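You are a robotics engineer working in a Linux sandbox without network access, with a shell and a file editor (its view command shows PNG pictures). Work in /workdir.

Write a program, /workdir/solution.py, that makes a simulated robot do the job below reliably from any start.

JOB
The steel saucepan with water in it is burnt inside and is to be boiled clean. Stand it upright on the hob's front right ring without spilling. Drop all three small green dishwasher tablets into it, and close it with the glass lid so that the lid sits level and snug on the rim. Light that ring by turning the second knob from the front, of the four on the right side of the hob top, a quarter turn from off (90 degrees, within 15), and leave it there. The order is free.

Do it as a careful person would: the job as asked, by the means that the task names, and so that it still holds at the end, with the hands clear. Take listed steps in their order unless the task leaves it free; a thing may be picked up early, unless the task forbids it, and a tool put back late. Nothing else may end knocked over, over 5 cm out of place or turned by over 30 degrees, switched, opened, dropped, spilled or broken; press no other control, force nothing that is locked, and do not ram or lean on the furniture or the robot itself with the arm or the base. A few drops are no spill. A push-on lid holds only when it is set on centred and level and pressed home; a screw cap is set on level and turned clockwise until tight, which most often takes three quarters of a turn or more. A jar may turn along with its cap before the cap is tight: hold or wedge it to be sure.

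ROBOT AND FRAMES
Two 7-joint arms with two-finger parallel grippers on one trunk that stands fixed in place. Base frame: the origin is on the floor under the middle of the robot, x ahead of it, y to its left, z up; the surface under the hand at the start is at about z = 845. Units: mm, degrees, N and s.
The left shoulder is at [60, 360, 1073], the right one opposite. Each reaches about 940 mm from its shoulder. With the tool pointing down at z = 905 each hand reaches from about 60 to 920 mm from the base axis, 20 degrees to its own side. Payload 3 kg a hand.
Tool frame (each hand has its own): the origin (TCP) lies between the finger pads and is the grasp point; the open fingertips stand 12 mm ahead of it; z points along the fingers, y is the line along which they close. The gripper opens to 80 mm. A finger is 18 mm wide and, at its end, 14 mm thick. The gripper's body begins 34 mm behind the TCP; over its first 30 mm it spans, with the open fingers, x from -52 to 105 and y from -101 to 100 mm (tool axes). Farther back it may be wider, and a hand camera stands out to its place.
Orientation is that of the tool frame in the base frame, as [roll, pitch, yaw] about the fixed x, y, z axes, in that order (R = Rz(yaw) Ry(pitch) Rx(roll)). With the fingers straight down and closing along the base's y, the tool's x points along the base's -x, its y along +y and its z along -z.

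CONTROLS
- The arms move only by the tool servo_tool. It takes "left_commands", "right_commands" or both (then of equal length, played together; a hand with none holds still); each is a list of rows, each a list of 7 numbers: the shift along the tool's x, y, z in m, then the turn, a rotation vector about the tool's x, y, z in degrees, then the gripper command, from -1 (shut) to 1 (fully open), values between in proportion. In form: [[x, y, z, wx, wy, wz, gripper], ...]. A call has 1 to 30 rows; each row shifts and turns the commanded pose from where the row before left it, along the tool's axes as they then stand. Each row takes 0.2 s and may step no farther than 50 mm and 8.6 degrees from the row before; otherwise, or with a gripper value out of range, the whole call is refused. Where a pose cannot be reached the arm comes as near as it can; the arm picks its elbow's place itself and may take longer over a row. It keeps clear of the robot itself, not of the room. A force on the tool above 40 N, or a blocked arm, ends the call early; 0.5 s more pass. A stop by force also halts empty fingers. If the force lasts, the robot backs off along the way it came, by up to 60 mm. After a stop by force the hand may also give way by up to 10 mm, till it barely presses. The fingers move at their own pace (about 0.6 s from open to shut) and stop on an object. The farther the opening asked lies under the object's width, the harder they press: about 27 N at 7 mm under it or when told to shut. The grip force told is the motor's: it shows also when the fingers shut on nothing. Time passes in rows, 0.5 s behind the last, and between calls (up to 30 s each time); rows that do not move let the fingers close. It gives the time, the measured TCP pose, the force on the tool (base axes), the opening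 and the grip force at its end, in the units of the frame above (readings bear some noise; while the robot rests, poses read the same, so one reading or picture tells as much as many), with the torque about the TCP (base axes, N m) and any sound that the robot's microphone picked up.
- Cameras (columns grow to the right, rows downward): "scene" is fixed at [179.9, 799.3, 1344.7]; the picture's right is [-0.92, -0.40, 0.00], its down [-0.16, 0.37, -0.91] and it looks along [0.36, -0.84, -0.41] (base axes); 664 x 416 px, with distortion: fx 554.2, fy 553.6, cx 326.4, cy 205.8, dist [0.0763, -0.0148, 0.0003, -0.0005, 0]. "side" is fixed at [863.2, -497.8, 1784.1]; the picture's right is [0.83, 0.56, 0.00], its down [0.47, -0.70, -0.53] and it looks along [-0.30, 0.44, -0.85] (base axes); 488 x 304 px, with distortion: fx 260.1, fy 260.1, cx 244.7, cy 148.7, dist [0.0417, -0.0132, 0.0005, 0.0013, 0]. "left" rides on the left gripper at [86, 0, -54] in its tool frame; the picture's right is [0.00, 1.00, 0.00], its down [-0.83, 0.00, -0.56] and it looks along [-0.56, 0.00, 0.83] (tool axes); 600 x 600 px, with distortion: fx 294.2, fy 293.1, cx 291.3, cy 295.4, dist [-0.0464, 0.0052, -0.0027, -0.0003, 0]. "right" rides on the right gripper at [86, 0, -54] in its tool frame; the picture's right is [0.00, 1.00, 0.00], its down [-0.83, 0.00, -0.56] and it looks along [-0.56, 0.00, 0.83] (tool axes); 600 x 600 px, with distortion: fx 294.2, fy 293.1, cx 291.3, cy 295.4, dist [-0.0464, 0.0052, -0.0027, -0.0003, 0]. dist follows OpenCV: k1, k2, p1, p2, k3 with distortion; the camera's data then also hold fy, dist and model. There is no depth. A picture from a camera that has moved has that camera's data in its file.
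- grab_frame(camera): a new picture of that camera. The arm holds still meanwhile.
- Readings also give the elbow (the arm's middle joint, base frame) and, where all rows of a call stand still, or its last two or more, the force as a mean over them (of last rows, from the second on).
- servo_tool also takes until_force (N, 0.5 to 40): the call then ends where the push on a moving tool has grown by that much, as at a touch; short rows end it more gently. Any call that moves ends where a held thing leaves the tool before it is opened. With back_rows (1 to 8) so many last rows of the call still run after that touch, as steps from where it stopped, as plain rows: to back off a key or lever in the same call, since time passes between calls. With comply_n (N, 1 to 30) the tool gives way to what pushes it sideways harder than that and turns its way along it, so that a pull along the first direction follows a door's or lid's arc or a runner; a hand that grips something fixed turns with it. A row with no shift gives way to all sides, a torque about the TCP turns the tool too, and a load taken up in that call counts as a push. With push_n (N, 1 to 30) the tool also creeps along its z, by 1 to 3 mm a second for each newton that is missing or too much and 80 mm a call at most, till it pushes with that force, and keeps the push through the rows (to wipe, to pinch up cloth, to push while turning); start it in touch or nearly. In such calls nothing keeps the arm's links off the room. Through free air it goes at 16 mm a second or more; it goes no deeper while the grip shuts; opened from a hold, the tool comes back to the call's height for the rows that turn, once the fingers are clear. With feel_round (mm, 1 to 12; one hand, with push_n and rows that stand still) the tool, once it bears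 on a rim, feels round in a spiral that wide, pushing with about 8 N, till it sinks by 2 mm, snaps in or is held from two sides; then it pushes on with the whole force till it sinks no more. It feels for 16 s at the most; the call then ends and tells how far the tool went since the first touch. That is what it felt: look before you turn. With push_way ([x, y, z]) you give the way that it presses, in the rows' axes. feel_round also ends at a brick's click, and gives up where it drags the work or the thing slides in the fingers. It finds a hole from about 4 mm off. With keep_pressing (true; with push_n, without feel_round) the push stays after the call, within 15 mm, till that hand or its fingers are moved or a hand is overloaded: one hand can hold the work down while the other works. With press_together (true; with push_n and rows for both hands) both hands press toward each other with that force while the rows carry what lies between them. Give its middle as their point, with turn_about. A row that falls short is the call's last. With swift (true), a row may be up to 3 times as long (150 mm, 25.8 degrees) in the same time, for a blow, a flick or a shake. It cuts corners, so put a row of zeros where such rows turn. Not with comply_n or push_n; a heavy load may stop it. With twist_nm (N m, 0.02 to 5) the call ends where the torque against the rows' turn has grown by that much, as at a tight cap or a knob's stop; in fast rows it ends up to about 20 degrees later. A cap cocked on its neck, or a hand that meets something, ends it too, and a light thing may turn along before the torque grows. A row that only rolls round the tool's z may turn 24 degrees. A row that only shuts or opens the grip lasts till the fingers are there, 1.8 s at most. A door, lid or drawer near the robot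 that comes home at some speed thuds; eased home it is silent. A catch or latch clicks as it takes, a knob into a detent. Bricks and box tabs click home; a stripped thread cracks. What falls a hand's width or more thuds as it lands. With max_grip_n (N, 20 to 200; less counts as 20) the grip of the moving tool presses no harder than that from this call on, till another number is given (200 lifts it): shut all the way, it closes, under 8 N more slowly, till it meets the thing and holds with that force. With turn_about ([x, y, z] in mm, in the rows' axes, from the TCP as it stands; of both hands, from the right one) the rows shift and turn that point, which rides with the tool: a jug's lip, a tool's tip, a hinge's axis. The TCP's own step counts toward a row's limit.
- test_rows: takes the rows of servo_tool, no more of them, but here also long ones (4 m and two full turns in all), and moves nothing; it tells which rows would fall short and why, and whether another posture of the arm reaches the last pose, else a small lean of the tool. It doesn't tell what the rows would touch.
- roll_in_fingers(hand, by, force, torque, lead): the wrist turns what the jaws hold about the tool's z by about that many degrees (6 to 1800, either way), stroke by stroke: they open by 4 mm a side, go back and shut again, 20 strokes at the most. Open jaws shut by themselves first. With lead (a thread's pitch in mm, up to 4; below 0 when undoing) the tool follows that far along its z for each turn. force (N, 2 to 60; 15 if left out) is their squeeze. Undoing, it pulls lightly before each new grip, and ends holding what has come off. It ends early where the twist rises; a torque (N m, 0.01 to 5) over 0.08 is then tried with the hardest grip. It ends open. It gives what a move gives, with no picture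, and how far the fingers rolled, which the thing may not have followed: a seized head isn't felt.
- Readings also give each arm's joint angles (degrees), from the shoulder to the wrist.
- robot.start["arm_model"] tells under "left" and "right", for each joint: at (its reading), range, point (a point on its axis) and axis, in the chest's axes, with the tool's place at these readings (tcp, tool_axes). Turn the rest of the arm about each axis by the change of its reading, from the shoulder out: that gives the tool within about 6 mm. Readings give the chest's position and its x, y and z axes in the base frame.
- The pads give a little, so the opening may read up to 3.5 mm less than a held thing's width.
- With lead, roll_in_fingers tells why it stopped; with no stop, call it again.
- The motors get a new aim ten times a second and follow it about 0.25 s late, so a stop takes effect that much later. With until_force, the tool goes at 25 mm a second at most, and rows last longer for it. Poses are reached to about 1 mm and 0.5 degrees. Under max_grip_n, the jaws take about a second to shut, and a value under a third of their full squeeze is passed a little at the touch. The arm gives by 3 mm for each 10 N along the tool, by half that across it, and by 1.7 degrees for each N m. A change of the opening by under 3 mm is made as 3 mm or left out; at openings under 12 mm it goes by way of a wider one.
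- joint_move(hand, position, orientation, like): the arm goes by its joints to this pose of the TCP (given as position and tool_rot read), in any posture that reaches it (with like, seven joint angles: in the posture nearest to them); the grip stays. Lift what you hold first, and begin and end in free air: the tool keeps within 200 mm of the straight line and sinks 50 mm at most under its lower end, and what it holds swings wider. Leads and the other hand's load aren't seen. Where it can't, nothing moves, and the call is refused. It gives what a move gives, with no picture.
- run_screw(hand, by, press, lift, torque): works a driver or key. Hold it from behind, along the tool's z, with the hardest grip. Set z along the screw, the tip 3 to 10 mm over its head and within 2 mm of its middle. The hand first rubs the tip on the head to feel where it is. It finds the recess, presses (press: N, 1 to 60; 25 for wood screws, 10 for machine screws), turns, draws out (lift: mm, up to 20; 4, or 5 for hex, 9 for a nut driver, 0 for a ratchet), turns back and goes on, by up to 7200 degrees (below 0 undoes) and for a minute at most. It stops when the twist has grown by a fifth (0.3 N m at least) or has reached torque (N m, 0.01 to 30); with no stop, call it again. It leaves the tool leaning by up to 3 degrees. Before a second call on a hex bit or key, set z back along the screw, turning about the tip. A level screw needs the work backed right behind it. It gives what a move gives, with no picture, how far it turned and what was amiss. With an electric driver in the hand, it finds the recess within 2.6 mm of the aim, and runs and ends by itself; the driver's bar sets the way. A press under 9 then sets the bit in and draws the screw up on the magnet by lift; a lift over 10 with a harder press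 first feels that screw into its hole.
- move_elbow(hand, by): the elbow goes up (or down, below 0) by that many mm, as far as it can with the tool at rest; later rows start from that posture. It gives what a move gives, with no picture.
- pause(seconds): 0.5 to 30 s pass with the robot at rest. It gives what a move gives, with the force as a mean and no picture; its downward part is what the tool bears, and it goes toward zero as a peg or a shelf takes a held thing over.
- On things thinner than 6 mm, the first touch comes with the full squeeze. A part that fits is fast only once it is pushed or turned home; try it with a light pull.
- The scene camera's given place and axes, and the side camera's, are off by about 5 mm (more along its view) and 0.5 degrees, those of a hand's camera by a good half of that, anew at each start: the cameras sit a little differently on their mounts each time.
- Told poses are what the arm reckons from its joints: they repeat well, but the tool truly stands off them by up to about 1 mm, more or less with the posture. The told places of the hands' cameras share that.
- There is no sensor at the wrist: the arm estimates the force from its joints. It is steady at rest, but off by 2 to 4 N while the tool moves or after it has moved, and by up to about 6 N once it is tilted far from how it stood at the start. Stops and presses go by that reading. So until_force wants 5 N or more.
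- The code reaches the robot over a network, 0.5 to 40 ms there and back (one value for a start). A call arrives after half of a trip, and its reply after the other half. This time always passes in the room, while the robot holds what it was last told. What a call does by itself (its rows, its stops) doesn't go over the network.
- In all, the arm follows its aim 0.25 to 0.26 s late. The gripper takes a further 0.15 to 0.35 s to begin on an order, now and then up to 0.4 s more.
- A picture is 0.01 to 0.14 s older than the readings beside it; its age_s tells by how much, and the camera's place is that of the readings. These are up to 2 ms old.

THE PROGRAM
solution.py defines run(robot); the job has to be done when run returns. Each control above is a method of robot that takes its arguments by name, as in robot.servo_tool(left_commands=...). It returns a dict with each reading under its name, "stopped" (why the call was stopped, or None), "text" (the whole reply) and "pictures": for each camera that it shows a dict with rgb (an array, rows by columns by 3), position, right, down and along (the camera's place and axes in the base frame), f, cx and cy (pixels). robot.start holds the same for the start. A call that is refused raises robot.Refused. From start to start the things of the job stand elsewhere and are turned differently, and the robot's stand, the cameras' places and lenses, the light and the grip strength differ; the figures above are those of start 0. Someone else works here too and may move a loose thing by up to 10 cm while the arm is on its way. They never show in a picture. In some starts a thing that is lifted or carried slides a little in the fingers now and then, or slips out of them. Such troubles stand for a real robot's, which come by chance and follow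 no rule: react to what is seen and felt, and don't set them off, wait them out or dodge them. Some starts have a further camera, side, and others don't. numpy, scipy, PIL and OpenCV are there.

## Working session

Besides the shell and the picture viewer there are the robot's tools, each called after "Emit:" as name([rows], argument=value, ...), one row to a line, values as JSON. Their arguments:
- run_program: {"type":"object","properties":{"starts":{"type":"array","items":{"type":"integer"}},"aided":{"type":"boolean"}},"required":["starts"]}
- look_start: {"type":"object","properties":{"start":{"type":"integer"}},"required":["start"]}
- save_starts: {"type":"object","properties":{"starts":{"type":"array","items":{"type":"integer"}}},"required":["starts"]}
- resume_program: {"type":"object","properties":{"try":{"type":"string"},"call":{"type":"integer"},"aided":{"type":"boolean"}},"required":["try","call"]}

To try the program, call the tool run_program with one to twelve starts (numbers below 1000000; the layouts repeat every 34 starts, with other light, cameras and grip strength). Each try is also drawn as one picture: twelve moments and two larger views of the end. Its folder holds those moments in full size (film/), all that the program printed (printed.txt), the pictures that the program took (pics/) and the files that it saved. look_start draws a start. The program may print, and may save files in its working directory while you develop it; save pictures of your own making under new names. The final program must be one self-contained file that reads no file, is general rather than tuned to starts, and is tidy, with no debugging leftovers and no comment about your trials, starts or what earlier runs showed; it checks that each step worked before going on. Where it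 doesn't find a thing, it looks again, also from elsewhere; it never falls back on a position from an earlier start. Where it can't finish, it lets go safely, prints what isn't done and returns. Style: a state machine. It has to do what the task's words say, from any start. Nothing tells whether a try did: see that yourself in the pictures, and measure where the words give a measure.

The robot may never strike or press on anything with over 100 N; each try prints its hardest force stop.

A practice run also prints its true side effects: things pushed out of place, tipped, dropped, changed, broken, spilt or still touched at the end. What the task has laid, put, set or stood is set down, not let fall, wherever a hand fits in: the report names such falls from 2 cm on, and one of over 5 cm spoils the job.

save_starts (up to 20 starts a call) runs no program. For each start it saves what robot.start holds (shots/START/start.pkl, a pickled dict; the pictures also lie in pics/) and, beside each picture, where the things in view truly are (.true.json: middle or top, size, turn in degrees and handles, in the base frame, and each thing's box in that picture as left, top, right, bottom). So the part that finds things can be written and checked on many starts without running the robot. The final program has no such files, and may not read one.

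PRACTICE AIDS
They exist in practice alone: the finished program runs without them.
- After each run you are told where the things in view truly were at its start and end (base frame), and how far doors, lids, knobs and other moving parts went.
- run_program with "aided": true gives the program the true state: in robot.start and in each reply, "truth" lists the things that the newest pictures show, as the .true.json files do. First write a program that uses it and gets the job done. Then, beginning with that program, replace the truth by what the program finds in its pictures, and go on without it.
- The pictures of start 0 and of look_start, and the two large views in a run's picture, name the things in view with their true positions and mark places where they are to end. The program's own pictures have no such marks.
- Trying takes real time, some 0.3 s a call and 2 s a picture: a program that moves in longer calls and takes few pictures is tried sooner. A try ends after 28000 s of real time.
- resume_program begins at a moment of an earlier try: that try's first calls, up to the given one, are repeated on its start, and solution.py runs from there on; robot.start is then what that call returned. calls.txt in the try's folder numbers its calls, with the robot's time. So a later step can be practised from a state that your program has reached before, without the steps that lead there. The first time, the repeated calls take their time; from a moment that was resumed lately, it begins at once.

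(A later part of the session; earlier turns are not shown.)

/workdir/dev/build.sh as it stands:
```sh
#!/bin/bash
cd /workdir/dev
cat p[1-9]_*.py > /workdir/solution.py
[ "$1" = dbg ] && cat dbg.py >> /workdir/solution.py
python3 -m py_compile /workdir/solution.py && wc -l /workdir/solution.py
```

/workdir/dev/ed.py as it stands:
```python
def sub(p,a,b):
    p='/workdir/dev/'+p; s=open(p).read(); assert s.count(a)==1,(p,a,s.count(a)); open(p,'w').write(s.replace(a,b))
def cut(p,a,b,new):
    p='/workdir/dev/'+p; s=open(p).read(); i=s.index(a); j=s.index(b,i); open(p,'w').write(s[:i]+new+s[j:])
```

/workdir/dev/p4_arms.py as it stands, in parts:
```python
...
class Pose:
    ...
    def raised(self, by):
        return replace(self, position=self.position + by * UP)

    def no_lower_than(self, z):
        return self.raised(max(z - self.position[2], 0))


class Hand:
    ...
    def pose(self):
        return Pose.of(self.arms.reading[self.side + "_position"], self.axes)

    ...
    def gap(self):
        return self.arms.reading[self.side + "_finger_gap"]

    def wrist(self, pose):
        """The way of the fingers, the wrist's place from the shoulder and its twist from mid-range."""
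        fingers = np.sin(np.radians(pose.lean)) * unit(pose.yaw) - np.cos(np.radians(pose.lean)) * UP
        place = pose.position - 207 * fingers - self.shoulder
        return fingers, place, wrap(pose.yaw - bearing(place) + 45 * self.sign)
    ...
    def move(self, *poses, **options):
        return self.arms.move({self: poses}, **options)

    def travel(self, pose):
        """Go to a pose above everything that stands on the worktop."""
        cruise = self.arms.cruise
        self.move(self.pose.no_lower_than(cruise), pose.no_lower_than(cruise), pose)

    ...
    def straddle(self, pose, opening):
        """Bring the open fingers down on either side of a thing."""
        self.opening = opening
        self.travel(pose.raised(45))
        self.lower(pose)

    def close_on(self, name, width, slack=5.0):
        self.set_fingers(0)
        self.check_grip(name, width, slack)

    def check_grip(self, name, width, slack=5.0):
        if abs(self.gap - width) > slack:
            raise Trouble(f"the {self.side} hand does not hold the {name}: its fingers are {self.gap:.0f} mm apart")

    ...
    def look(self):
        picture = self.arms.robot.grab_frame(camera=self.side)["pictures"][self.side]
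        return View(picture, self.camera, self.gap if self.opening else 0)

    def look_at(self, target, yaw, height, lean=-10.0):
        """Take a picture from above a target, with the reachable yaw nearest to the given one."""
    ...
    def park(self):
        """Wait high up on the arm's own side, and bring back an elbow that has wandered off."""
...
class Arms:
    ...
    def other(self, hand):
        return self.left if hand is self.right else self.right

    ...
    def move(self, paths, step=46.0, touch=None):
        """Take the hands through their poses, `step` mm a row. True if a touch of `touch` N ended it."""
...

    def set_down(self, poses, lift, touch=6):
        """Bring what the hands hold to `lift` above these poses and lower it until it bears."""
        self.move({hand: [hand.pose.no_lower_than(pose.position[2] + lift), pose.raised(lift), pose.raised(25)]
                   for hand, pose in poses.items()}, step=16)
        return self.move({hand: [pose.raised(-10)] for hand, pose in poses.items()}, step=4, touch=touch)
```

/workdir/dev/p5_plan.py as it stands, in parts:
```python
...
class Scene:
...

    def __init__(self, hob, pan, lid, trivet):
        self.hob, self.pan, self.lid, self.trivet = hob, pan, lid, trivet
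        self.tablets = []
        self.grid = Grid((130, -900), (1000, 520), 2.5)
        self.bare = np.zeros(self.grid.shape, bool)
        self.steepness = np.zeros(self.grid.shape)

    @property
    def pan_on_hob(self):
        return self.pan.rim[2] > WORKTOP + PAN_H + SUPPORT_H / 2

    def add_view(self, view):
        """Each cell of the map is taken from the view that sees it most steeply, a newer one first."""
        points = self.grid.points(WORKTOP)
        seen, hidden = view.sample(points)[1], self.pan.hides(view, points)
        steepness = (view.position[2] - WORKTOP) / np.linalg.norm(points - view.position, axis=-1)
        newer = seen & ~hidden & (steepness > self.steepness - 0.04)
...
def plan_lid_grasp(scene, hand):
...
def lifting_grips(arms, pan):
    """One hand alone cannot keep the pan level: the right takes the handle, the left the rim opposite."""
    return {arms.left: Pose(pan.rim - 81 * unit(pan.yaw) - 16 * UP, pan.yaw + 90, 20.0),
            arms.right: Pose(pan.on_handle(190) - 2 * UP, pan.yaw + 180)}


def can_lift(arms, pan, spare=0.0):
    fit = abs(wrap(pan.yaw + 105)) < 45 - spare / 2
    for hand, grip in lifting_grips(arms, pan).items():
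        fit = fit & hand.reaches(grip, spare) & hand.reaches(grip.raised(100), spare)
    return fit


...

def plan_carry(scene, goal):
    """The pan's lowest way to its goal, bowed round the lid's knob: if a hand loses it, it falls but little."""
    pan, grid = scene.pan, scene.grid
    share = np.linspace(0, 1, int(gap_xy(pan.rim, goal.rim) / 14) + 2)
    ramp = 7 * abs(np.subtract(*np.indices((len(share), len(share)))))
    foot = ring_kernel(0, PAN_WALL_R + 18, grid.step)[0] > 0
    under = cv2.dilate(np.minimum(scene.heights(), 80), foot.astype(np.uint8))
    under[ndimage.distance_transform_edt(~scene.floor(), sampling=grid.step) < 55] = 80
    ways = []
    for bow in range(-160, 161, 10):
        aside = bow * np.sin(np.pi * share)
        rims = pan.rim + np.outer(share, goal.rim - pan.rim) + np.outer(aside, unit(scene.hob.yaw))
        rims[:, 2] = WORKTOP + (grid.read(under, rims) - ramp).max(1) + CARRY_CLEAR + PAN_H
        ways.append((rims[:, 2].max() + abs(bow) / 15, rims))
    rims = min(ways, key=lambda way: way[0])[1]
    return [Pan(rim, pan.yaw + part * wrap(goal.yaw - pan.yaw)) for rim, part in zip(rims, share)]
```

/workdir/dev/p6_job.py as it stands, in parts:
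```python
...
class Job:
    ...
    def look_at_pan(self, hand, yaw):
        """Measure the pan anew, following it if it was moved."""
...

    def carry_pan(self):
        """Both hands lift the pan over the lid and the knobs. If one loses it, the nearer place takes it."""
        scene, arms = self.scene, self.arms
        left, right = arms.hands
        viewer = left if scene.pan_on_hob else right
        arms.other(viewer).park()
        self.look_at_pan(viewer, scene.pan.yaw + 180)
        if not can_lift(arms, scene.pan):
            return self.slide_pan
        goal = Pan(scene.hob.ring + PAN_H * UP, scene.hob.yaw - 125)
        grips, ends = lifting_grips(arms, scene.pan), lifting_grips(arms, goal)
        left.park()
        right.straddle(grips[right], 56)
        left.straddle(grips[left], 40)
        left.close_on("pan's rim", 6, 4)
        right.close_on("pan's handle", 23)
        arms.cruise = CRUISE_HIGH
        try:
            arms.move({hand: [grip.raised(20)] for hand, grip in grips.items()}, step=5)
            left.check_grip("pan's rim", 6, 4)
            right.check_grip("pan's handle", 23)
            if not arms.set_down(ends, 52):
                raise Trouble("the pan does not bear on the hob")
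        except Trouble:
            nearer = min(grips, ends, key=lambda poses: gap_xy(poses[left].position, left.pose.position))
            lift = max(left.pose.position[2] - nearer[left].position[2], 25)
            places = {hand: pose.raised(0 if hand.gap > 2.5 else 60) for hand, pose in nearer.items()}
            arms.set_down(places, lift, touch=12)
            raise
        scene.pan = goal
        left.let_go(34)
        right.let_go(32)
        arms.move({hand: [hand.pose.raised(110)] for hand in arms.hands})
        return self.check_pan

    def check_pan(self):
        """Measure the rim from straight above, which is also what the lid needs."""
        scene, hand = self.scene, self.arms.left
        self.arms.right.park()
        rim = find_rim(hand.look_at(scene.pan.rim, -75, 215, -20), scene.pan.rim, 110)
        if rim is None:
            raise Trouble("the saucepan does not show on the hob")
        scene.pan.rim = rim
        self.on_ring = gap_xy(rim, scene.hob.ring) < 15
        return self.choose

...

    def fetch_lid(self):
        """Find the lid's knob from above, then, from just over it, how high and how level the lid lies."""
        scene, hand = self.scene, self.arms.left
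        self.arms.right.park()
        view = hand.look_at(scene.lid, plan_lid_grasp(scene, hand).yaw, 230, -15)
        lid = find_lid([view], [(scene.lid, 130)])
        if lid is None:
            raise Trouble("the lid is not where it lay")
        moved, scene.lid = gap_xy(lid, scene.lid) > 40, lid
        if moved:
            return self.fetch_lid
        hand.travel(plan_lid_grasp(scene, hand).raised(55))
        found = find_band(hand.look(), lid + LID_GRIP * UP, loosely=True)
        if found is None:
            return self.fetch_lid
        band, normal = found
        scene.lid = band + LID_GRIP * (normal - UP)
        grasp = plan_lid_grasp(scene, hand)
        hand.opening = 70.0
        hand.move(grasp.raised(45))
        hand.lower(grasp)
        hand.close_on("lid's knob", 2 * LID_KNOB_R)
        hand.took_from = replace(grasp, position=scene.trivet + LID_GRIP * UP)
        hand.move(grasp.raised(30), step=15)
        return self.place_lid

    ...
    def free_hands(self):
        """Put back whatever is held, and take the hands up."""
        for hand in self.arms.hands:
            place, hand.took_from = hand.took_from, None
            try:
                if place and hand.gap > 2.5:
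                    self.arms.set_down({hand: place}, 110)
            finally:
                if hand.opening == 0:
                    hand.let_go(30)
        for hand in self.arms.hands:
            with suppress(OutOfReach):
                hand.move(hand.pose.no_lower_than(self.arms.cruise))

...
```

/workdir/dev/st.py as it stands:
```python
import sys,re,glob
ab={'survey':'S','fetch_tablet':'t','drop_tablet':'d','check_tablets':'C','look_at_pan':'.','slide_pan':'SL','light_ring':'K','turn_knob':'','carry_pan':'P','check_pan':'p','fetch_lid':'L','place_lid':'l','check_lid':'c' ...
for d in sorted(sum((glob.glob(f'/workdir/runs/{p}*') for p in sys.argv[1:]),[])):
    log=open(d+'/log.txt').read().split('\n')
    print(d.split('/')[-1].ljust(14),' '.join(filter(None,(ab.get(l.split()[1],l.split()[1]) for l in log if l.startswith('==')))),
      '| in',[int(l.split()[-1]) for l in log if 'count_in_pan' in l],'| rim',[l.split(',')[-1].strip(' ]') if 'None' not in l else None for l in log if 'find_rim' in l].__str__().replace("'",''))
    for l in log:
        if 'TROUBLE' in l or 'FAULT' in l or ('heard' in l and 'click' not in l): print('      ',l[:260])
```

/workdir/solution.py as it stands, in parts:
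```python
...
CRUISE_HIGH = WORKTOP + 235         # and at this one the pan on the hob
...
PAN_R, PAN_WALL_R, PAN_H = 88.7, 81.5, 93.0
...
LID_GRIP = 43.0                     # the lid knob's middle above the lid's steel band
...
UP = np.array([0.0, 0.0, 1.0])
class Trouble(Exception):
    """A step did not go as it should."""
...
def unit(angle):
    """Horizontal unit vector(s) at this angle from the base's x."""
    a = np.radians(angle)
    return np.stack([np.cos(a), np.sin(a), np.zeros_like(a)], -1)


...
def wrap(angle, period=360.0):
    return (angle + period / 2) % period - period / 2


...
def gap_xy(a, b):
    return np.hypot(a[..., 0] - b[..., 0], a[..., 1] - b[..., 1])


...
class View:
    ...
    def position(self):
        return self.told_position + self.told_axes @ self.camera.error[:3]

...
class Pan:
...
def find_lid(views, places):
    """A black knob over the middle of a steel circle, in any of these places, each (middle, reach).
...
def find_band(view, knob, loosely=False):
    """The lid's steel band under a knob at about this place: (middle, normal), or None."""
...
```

View /tmp/pc.png

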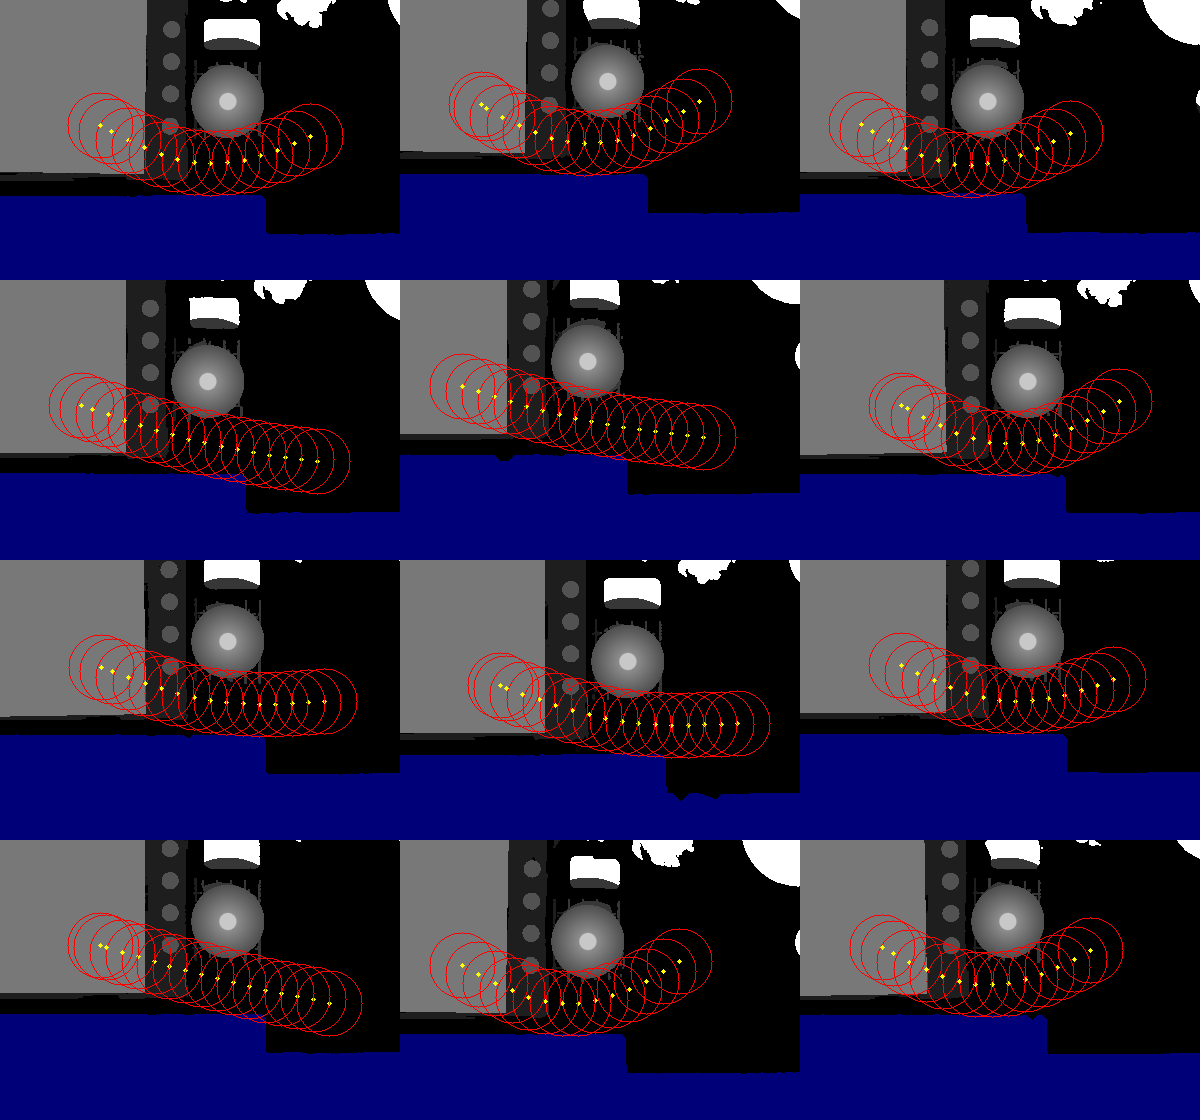

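```bash
cd /workdir/dev; python3 - <<'EOF'
from ed import *
cut('p5_plan.py','def plan_carry','    pan, grid = scene.pan','''def plan_carry(scene, goal):
    """The pan's lowest way to its goal, in front of the lid's knob: if a hand loses it, it has not far to fall."""
''')
sub('p5_plan.py','''    for bow in range(-160, 161, 10):
        aside = bow * np.sin(np.pi * share)
        rims = pan.rim + np.outer(share, goal.rim - pan.rim) + np.outer(aside, unit(scene.hob.yaw))
''','''    for bow in range(0, 161, 10):
        rims = pan.rim + np.outer(share, goal.rim - pan.rim) - bow * np.outer(np.sin(np.pi * share), unit(scene.hob.yaw))
''')
sub('p5_plan.py','abs(bow) / 15','bow / 15')
sub('p5_plan.py','''    return [Pan(rim, pan.yaw + part * wrap(goal.yaw - pan.yaw)) for rim, part in zip(rims, share)]
''','''    return [pan, *map(Pan, rims, pan.yaw + share * wrap(goal.yaw - pan.yaw)), goal]
''')
cut('p4_arms.py','    def set_down(self','\n\n\n','''    def carry(self, way, step):
        """Take a thing through these pairs of grips; a hand that has lost it keeps above it."""
        self.move({hand: [grips[hand].raised(0 if hand.holds else 60) for grips in way] for hand in self.hands}, step)

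    def set_down(self, grips, touch=6):
        """Lower the hands that hold something to just under these grips. True if it came to bear."""
        paths = {hand: [hand.pose.raised(grip.position[2] - 10 - hand.pose.position[2])]
                 for hand, grip in grips.items() if hand.holds}
        return bool(paths) and self.move(paths, step=4, touch=touch)''')
sub('p4_arms.py','''        return self.arms.reading[self.side + "_finger_gap"]
''','''        return self.arms.reading[self.side + "_finger_gap"]

    @property
    def holds(self):
        return self.opening == 0 and self.gap > 2.5
''')
cut('p6_job.py','    def carry_pan','        scene.pan = goal','''    def carry_pan(self):
        """Both hands carry the pan, low over the worktop, to the ring."""
        scene, arms = self.scene, self.arms
        left, right = arms.hands
        if not scene.pan_on_hob:
            self.look_at_lid()
        viewer = left if scene.pan_on_hob else right
        arms.other(viewer).park()
        self.look_at_pan(viewer, scene.pan.yaw + 180)
        if not can_lift(arms, scene.pan):
            return self.slide_pan
        goal = Pan(scene.hob.ring + PAN_H * UP, scene.hob.yaw - 125)
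        way = [lifting_grips(arms, pan) for pan in plan_carry(scene, goal)]
        left.park()
        right.straddle(way[0][right], 56)
        left.straddle(way[0][left], 40)
        left.close_on("pan's rim", 6, 4)
        right.close_on("pan's handle", 23)
        arms.cruise = CRUISE_HIGH
        try:
            arms.carry(way[1:2], step=5)
            left.check_grip("pan's rim", 6, 4)
            right.check_grip("pan's handle", 23)
            arms.carry(way[2:-1], step=21)
            if not arms.set_down(way[-1]):
                raise Trouble("the pan does not bear on the hob")
        except Trouble:
            self.save_pan(way)
            raise
''')
sub('p6_job.py','''    def check_pan(self):''','''    def save_pan(self, way):
        """Take the pan back the way it came, or, if a hand has lost it near the end, on to the ring."""
        left, right = self.arms.hands
        here = 1 + np.argmin([gap_xy(grips[left].position, left.pose.position) for grips in way[1:-1]])
        rest = way[here:] if here > 0.6 * len(way) and not (left.holds and right.holds) else way[here::-1]
        with suppress(Trouble):
            self.arms.carry(rest[:-1], step=21)
        self.arms.set_down(rest[-1], touch=12)

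    def check_pan(self):''')
cut('p6_job.py','    def fetch_lid','        found = find_band(hand.look(), lid +','''    def fetch_lid(self):
        """Find the lid's knob, then, from just over it, how high and how level the lid lies."""
        scene, hand = self.scene, self.arms.left
        self.look_at_lid()
        hand.travel(plan_lid_grasp(scene, hand).raised(55))
''')
sub('p6_job.py','find_band(hand.look(), lid + LID_GRIP','find_band(hand.look(), scene.lid + LID_GRIP')
sub('p6_job.py','''    @property
    def free_tablets''','''    def look_at_lid(self):
        """Measure the lid anew, following it if it was moved."""
        scene, hand = self.scene, self.arms.left
        self.arms.right.park()
        for _ in range(3):
            view = hand.look_at(scene.lid, plan_lid_grasp(scene, hand).yaw, 230, -15)
            lid = find_lid([view], [(scene.lid, 130)])
            if lid is None:
                break
            moved, scene.lid = gap_xy(lid, scene.lid) > 40, lid
            if not moved:
                return
        raise Trouble("the lid is not where it lay")

    @property
    def free_tablets''')
sub('p6_job.py','''                if place and hand.gap > 2.5:
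                    self.arms.set_down({hand: place}, 110)
''','''                if place and hand.holds:
                    above = place.raised(110)
                    hand.move(hand.pose.no_lower_than(above.position[2]), above, place.raised(25), step=16)
                    self.arms.set_down({hand: place})
''')
sub('st.py',"'look_at_pan':'.',","'look_at_pan':'.','look_at_lid':',','save_pan':'SAVE',")
EOF
./build.sh; awk 'length>120' ../solution.py; diff bak1/solution_v1.py ../solution.py
```

```text
1375 /workdir/solution.py
        rims = pan.rim + np.outer(share, goal.rim - pan.rim) - bow * np.outer(np.sin(np.pi * share), unit(scene.hob.yaw))
20a21
> CARRY_CLEAR = 18.0                  # from the carried pan down to whatever it passes
595a597,600
>     @property
>     def holds(self):
>         return self.opening == 0 and self.gap > 2.5
> 
744,748c749,757
<     def set_down(self, poses, lift, touch=6):
<         """Bring what the hands hold to `lift` above these poses and lower it until it bears."""
<         self.move({hand: [hand.pose.no_lower_than(pose.position[2] + lift), pose.raised(lift), pose.raised(25)]
<                    for hand, pose in poses.items()}, step=16)
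<         return self.move({hand: [pose.raised(-10)] for hand, pose in poses.items()}, step=4, touch=touch)
---
>     def carry(self, way, step):
>         """Take a thing through these pairs of grips; a hand that has lost it keeps above it."""
>         self.move({hand: [grips[hand].raised(0 if hand.holds else 60) for grips in way] for hand in self.hands}, step)
> 
>     def set_down(self, grips, touch=6):
>         """Lower the hands that hold something to just under these grips. True if it came to bear."""
>         paths = {hand: [hand.pose.raised(grip.position[2] - 10 - hand.pose.position[2])]
>                  for hand, grip in grips.items() if hand.holds}
>         return bool(paths) and self.move(paths, step=4, touch=touch)
947a957,973
> def plan_carry(scene, goal):
>     """The pan's lowest way to its goal, in front of the lid's knob: if a hand loses it, it has not far to fall."""
>     pan, grid = scene.pan, scene.grid
>     share = np.linspace(0, 1, int(gap_xy(pan.rim, goal.rim) / 14) + 2)
>     ramp = 7 * abs(np.subtract(*np.indices((len(share), len(share)))))
>     foot = ring_kernel(0, PAN_WALL_R + 18, grid.step)[0] > 0
>     under = cv2.dilate(np.minimum(scene.heights(), 80), foot.astype(np.uint8))
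>     under[ndimage.distance_transform_edt(~scene.floor(), sampling=grid.step) < 55] = 80
>     ways = []
>     for bow in range(0, 161, 10):
>         rims = pan.rim + np.outer(share, goal.rim - pan.rim) - bow * np.outer(np.sin(np.pi * share), unit(scene.hob.yaw))
>         rims[:, 2] = WORKTOP + (grid.read(under, rims) - ramp).max(1) + CARRY_CLEAR + PAN_H
>         ways.append((rims[:, 2].max() + bow / 15, rims))
>     rims = min(ways, key=lambda way: way[0])[1]
>     return [pan, *map(Pan, rims, pan.yaw + share * wrap(goal.yaw - pan.yaw)), goal]
> 
> 
1038a1065,1078
>     def look_at_lid(self):
>         """Measure the lid anew, following it if it was moved."""
>         scene, hand = self.scene, self.arms.left
>         self.arms.right.park()
>         for _ in range(3):
>             view = hand.look_at(scene.lid, plan_lid_grasp(scene, hand).yaw, 230, -15)
>             lid = find_lid([view], [(scene.lid, 130)])
>             if lid is None:
>                 break
>             moved, scene.lid = gap_xy(lid, scene.lid) > 40, lid
>             if not moved:
>                 return
>         raise Trouble("the lid is not where it lay")
> 
1143c1183
<         """Both hands lift the pan over the lid and the knobs. If one loses it, the nearer place takes it."""
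---
>         """Both hands carry the pan, low over the worktop, to the ring."""
1145a1186,1187
>         if not scene.pan_on_hob:
>             self.look_at_lid()
1152c1194
<         grips, ends = lifting_grips(arms, scene.pan), lifting_grips(arms, goal)
---
>         way = [lifting_grips(arms, pan) for pan in plan_carry(scene, goal)]
1154,1155c1196,1197
<         right.straddle(grips[right], 56)
<         left.straddle(grips[left], 40)
---
>         right.straddle(way[0][right], 56)
>         left.straddle(way[0][left], 40)
1160c1202
<             arms.move({hand: [grip.raised(20)] for hand, grip in grips.items()}, step=5)
---
>             arms.carry(way[1:2], step=5)
1163c1205,1206
<             if not arms.set_down(ends, 52):
---
>             arms.carry(way[2:-1], step=21)
>             if not arms.set_down(way[-1]):
1166,1169c1209
<             nearer = min(grips, ends, key=lambda poses: gap_xy(poses[left].position, left.pose.position))
<             lift = max(left.pose.position[2] - nearer[left].position[2], 25)
<             places = {hand: pose.raised(0 if hand.gap > 2.5 else 60) for hand, pose in nearer.items()}
<             arms.set_down(places, lift, touch=12)
---
>             self.save_pan(way)
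1176a1217,1225
>     def save_pan(self, way):
>         """Take the pan back the way it came, or, if a hand has lost it near the end, on to the ring."""
>         left, right = self.arms.hands
>         here = 1 + np.argmin([gap_xy(grips[left].position, left.pose.position) for grips in way[1:-1]])
>         rest = way[here:] if here > 0.6 * len(way) and not (left.holds and right.holds) else way[here::-1]
>         with suppress(Trouble):
>             self.arms.carry(rest[:-1], step=21)
>         self.arms.set_down(rest[-1], touch=12)
> 
1234c1283
<         """Find the lid's knob from above, then, from just over it, how high and how level the lid lies."""
---
>         """Find the lid's knob, then, from just over it, how high and how level the lid lies."""
1236,1243c1285
<         self.arms.right.park()
<         view = hand.look_at(scene.lid, plan_lid_grasp(scene, hand).yaw, 230, -15)
<         lid = find_lid([view], [(scene.lid, 130)])
<         if lid is None:
<             raise Trouble("the lid is not where it lay")
<         moved, scene.lid = gap_xy(lid, scene.lid) > 40, lid
<         if moved:
<             return self.fetch_lid
---
>         self.look_at_lid()
1245c1287
<         found = find_band(hand.look(), lid + LID_GRIP * UP, loosely=True)
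---
>         found = find_band(hand.look(), scene.lid + LID_GRIP * UP, loosely=True)
1299,1300c1341,1344
<                 if place and hand.gap > 2.5:
<                     self.arms.set_down({hand: place}, 110)
---
>                 if place and hand.holds:
>                     above = place.raised(110)
>                     hand.move(hand.pose.no_lower_than(above.position[2]), above, place.raised(25), step=16)
>                     self.arms.set_down({hand: place})
```

```bash
cd /workdir/dev; python3 - <<'EOF'
from ed import *
sub('p5_plan.py','''    ways = []
    for bow in range(0, 161, 10):
        rims = pan.rim + np.outer(share, goal.rim - pan.rim) - bow * np.outer(np.sin(np.pi * share), unit(scene.hob.yaw))
''','''    line, arch = pan.rim + np.outer(share, goal.rim - pan.rim), np.outer(np.sin(np.pi * share), unit(scene.hob.yaw))
    ways = []
    for bow in range(0, 161, 10):
        rims = line - bow * arch
''')
EOF
python3 mkfault.py "{1:('carry_pan',1,'left',2,0.3),2:('carry_pan',1,'left',2,0.55),3:('carry_pan',1,'left',2,0.75),4:('carry_pan',1,'left',2,0.92),5:('carry_pan',1,'left',3,0.3),6:('carry_pan',1,'right',2,0.35),7:('carry_pan',1,'right',2,0.55),8:('carry_pan',1,'right',2,0.75),9:('carry_pan',1,'right',2,0.97),10:('carry_pan',1,'right',3,0.4)}"; awk 'length>120' ../solution.py | head -3 | cut -c1-100
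```

```text
1418 /workdir/solution.py
        elif name=='find_band' and r: _log('    ',name,r[0],'rel',r[0]-a[1],np.degrees(r[1][:2]),rou
for _n in 'calibrate find_hob find_pan find_lid find_rim read_knob count_in_pan plan_tablet_grasp pl
                if h+'_position' in o: _log(f'  {s.n} {h[0]} n{len(k.get(h+"_commands",[]))} t{o["ti
```

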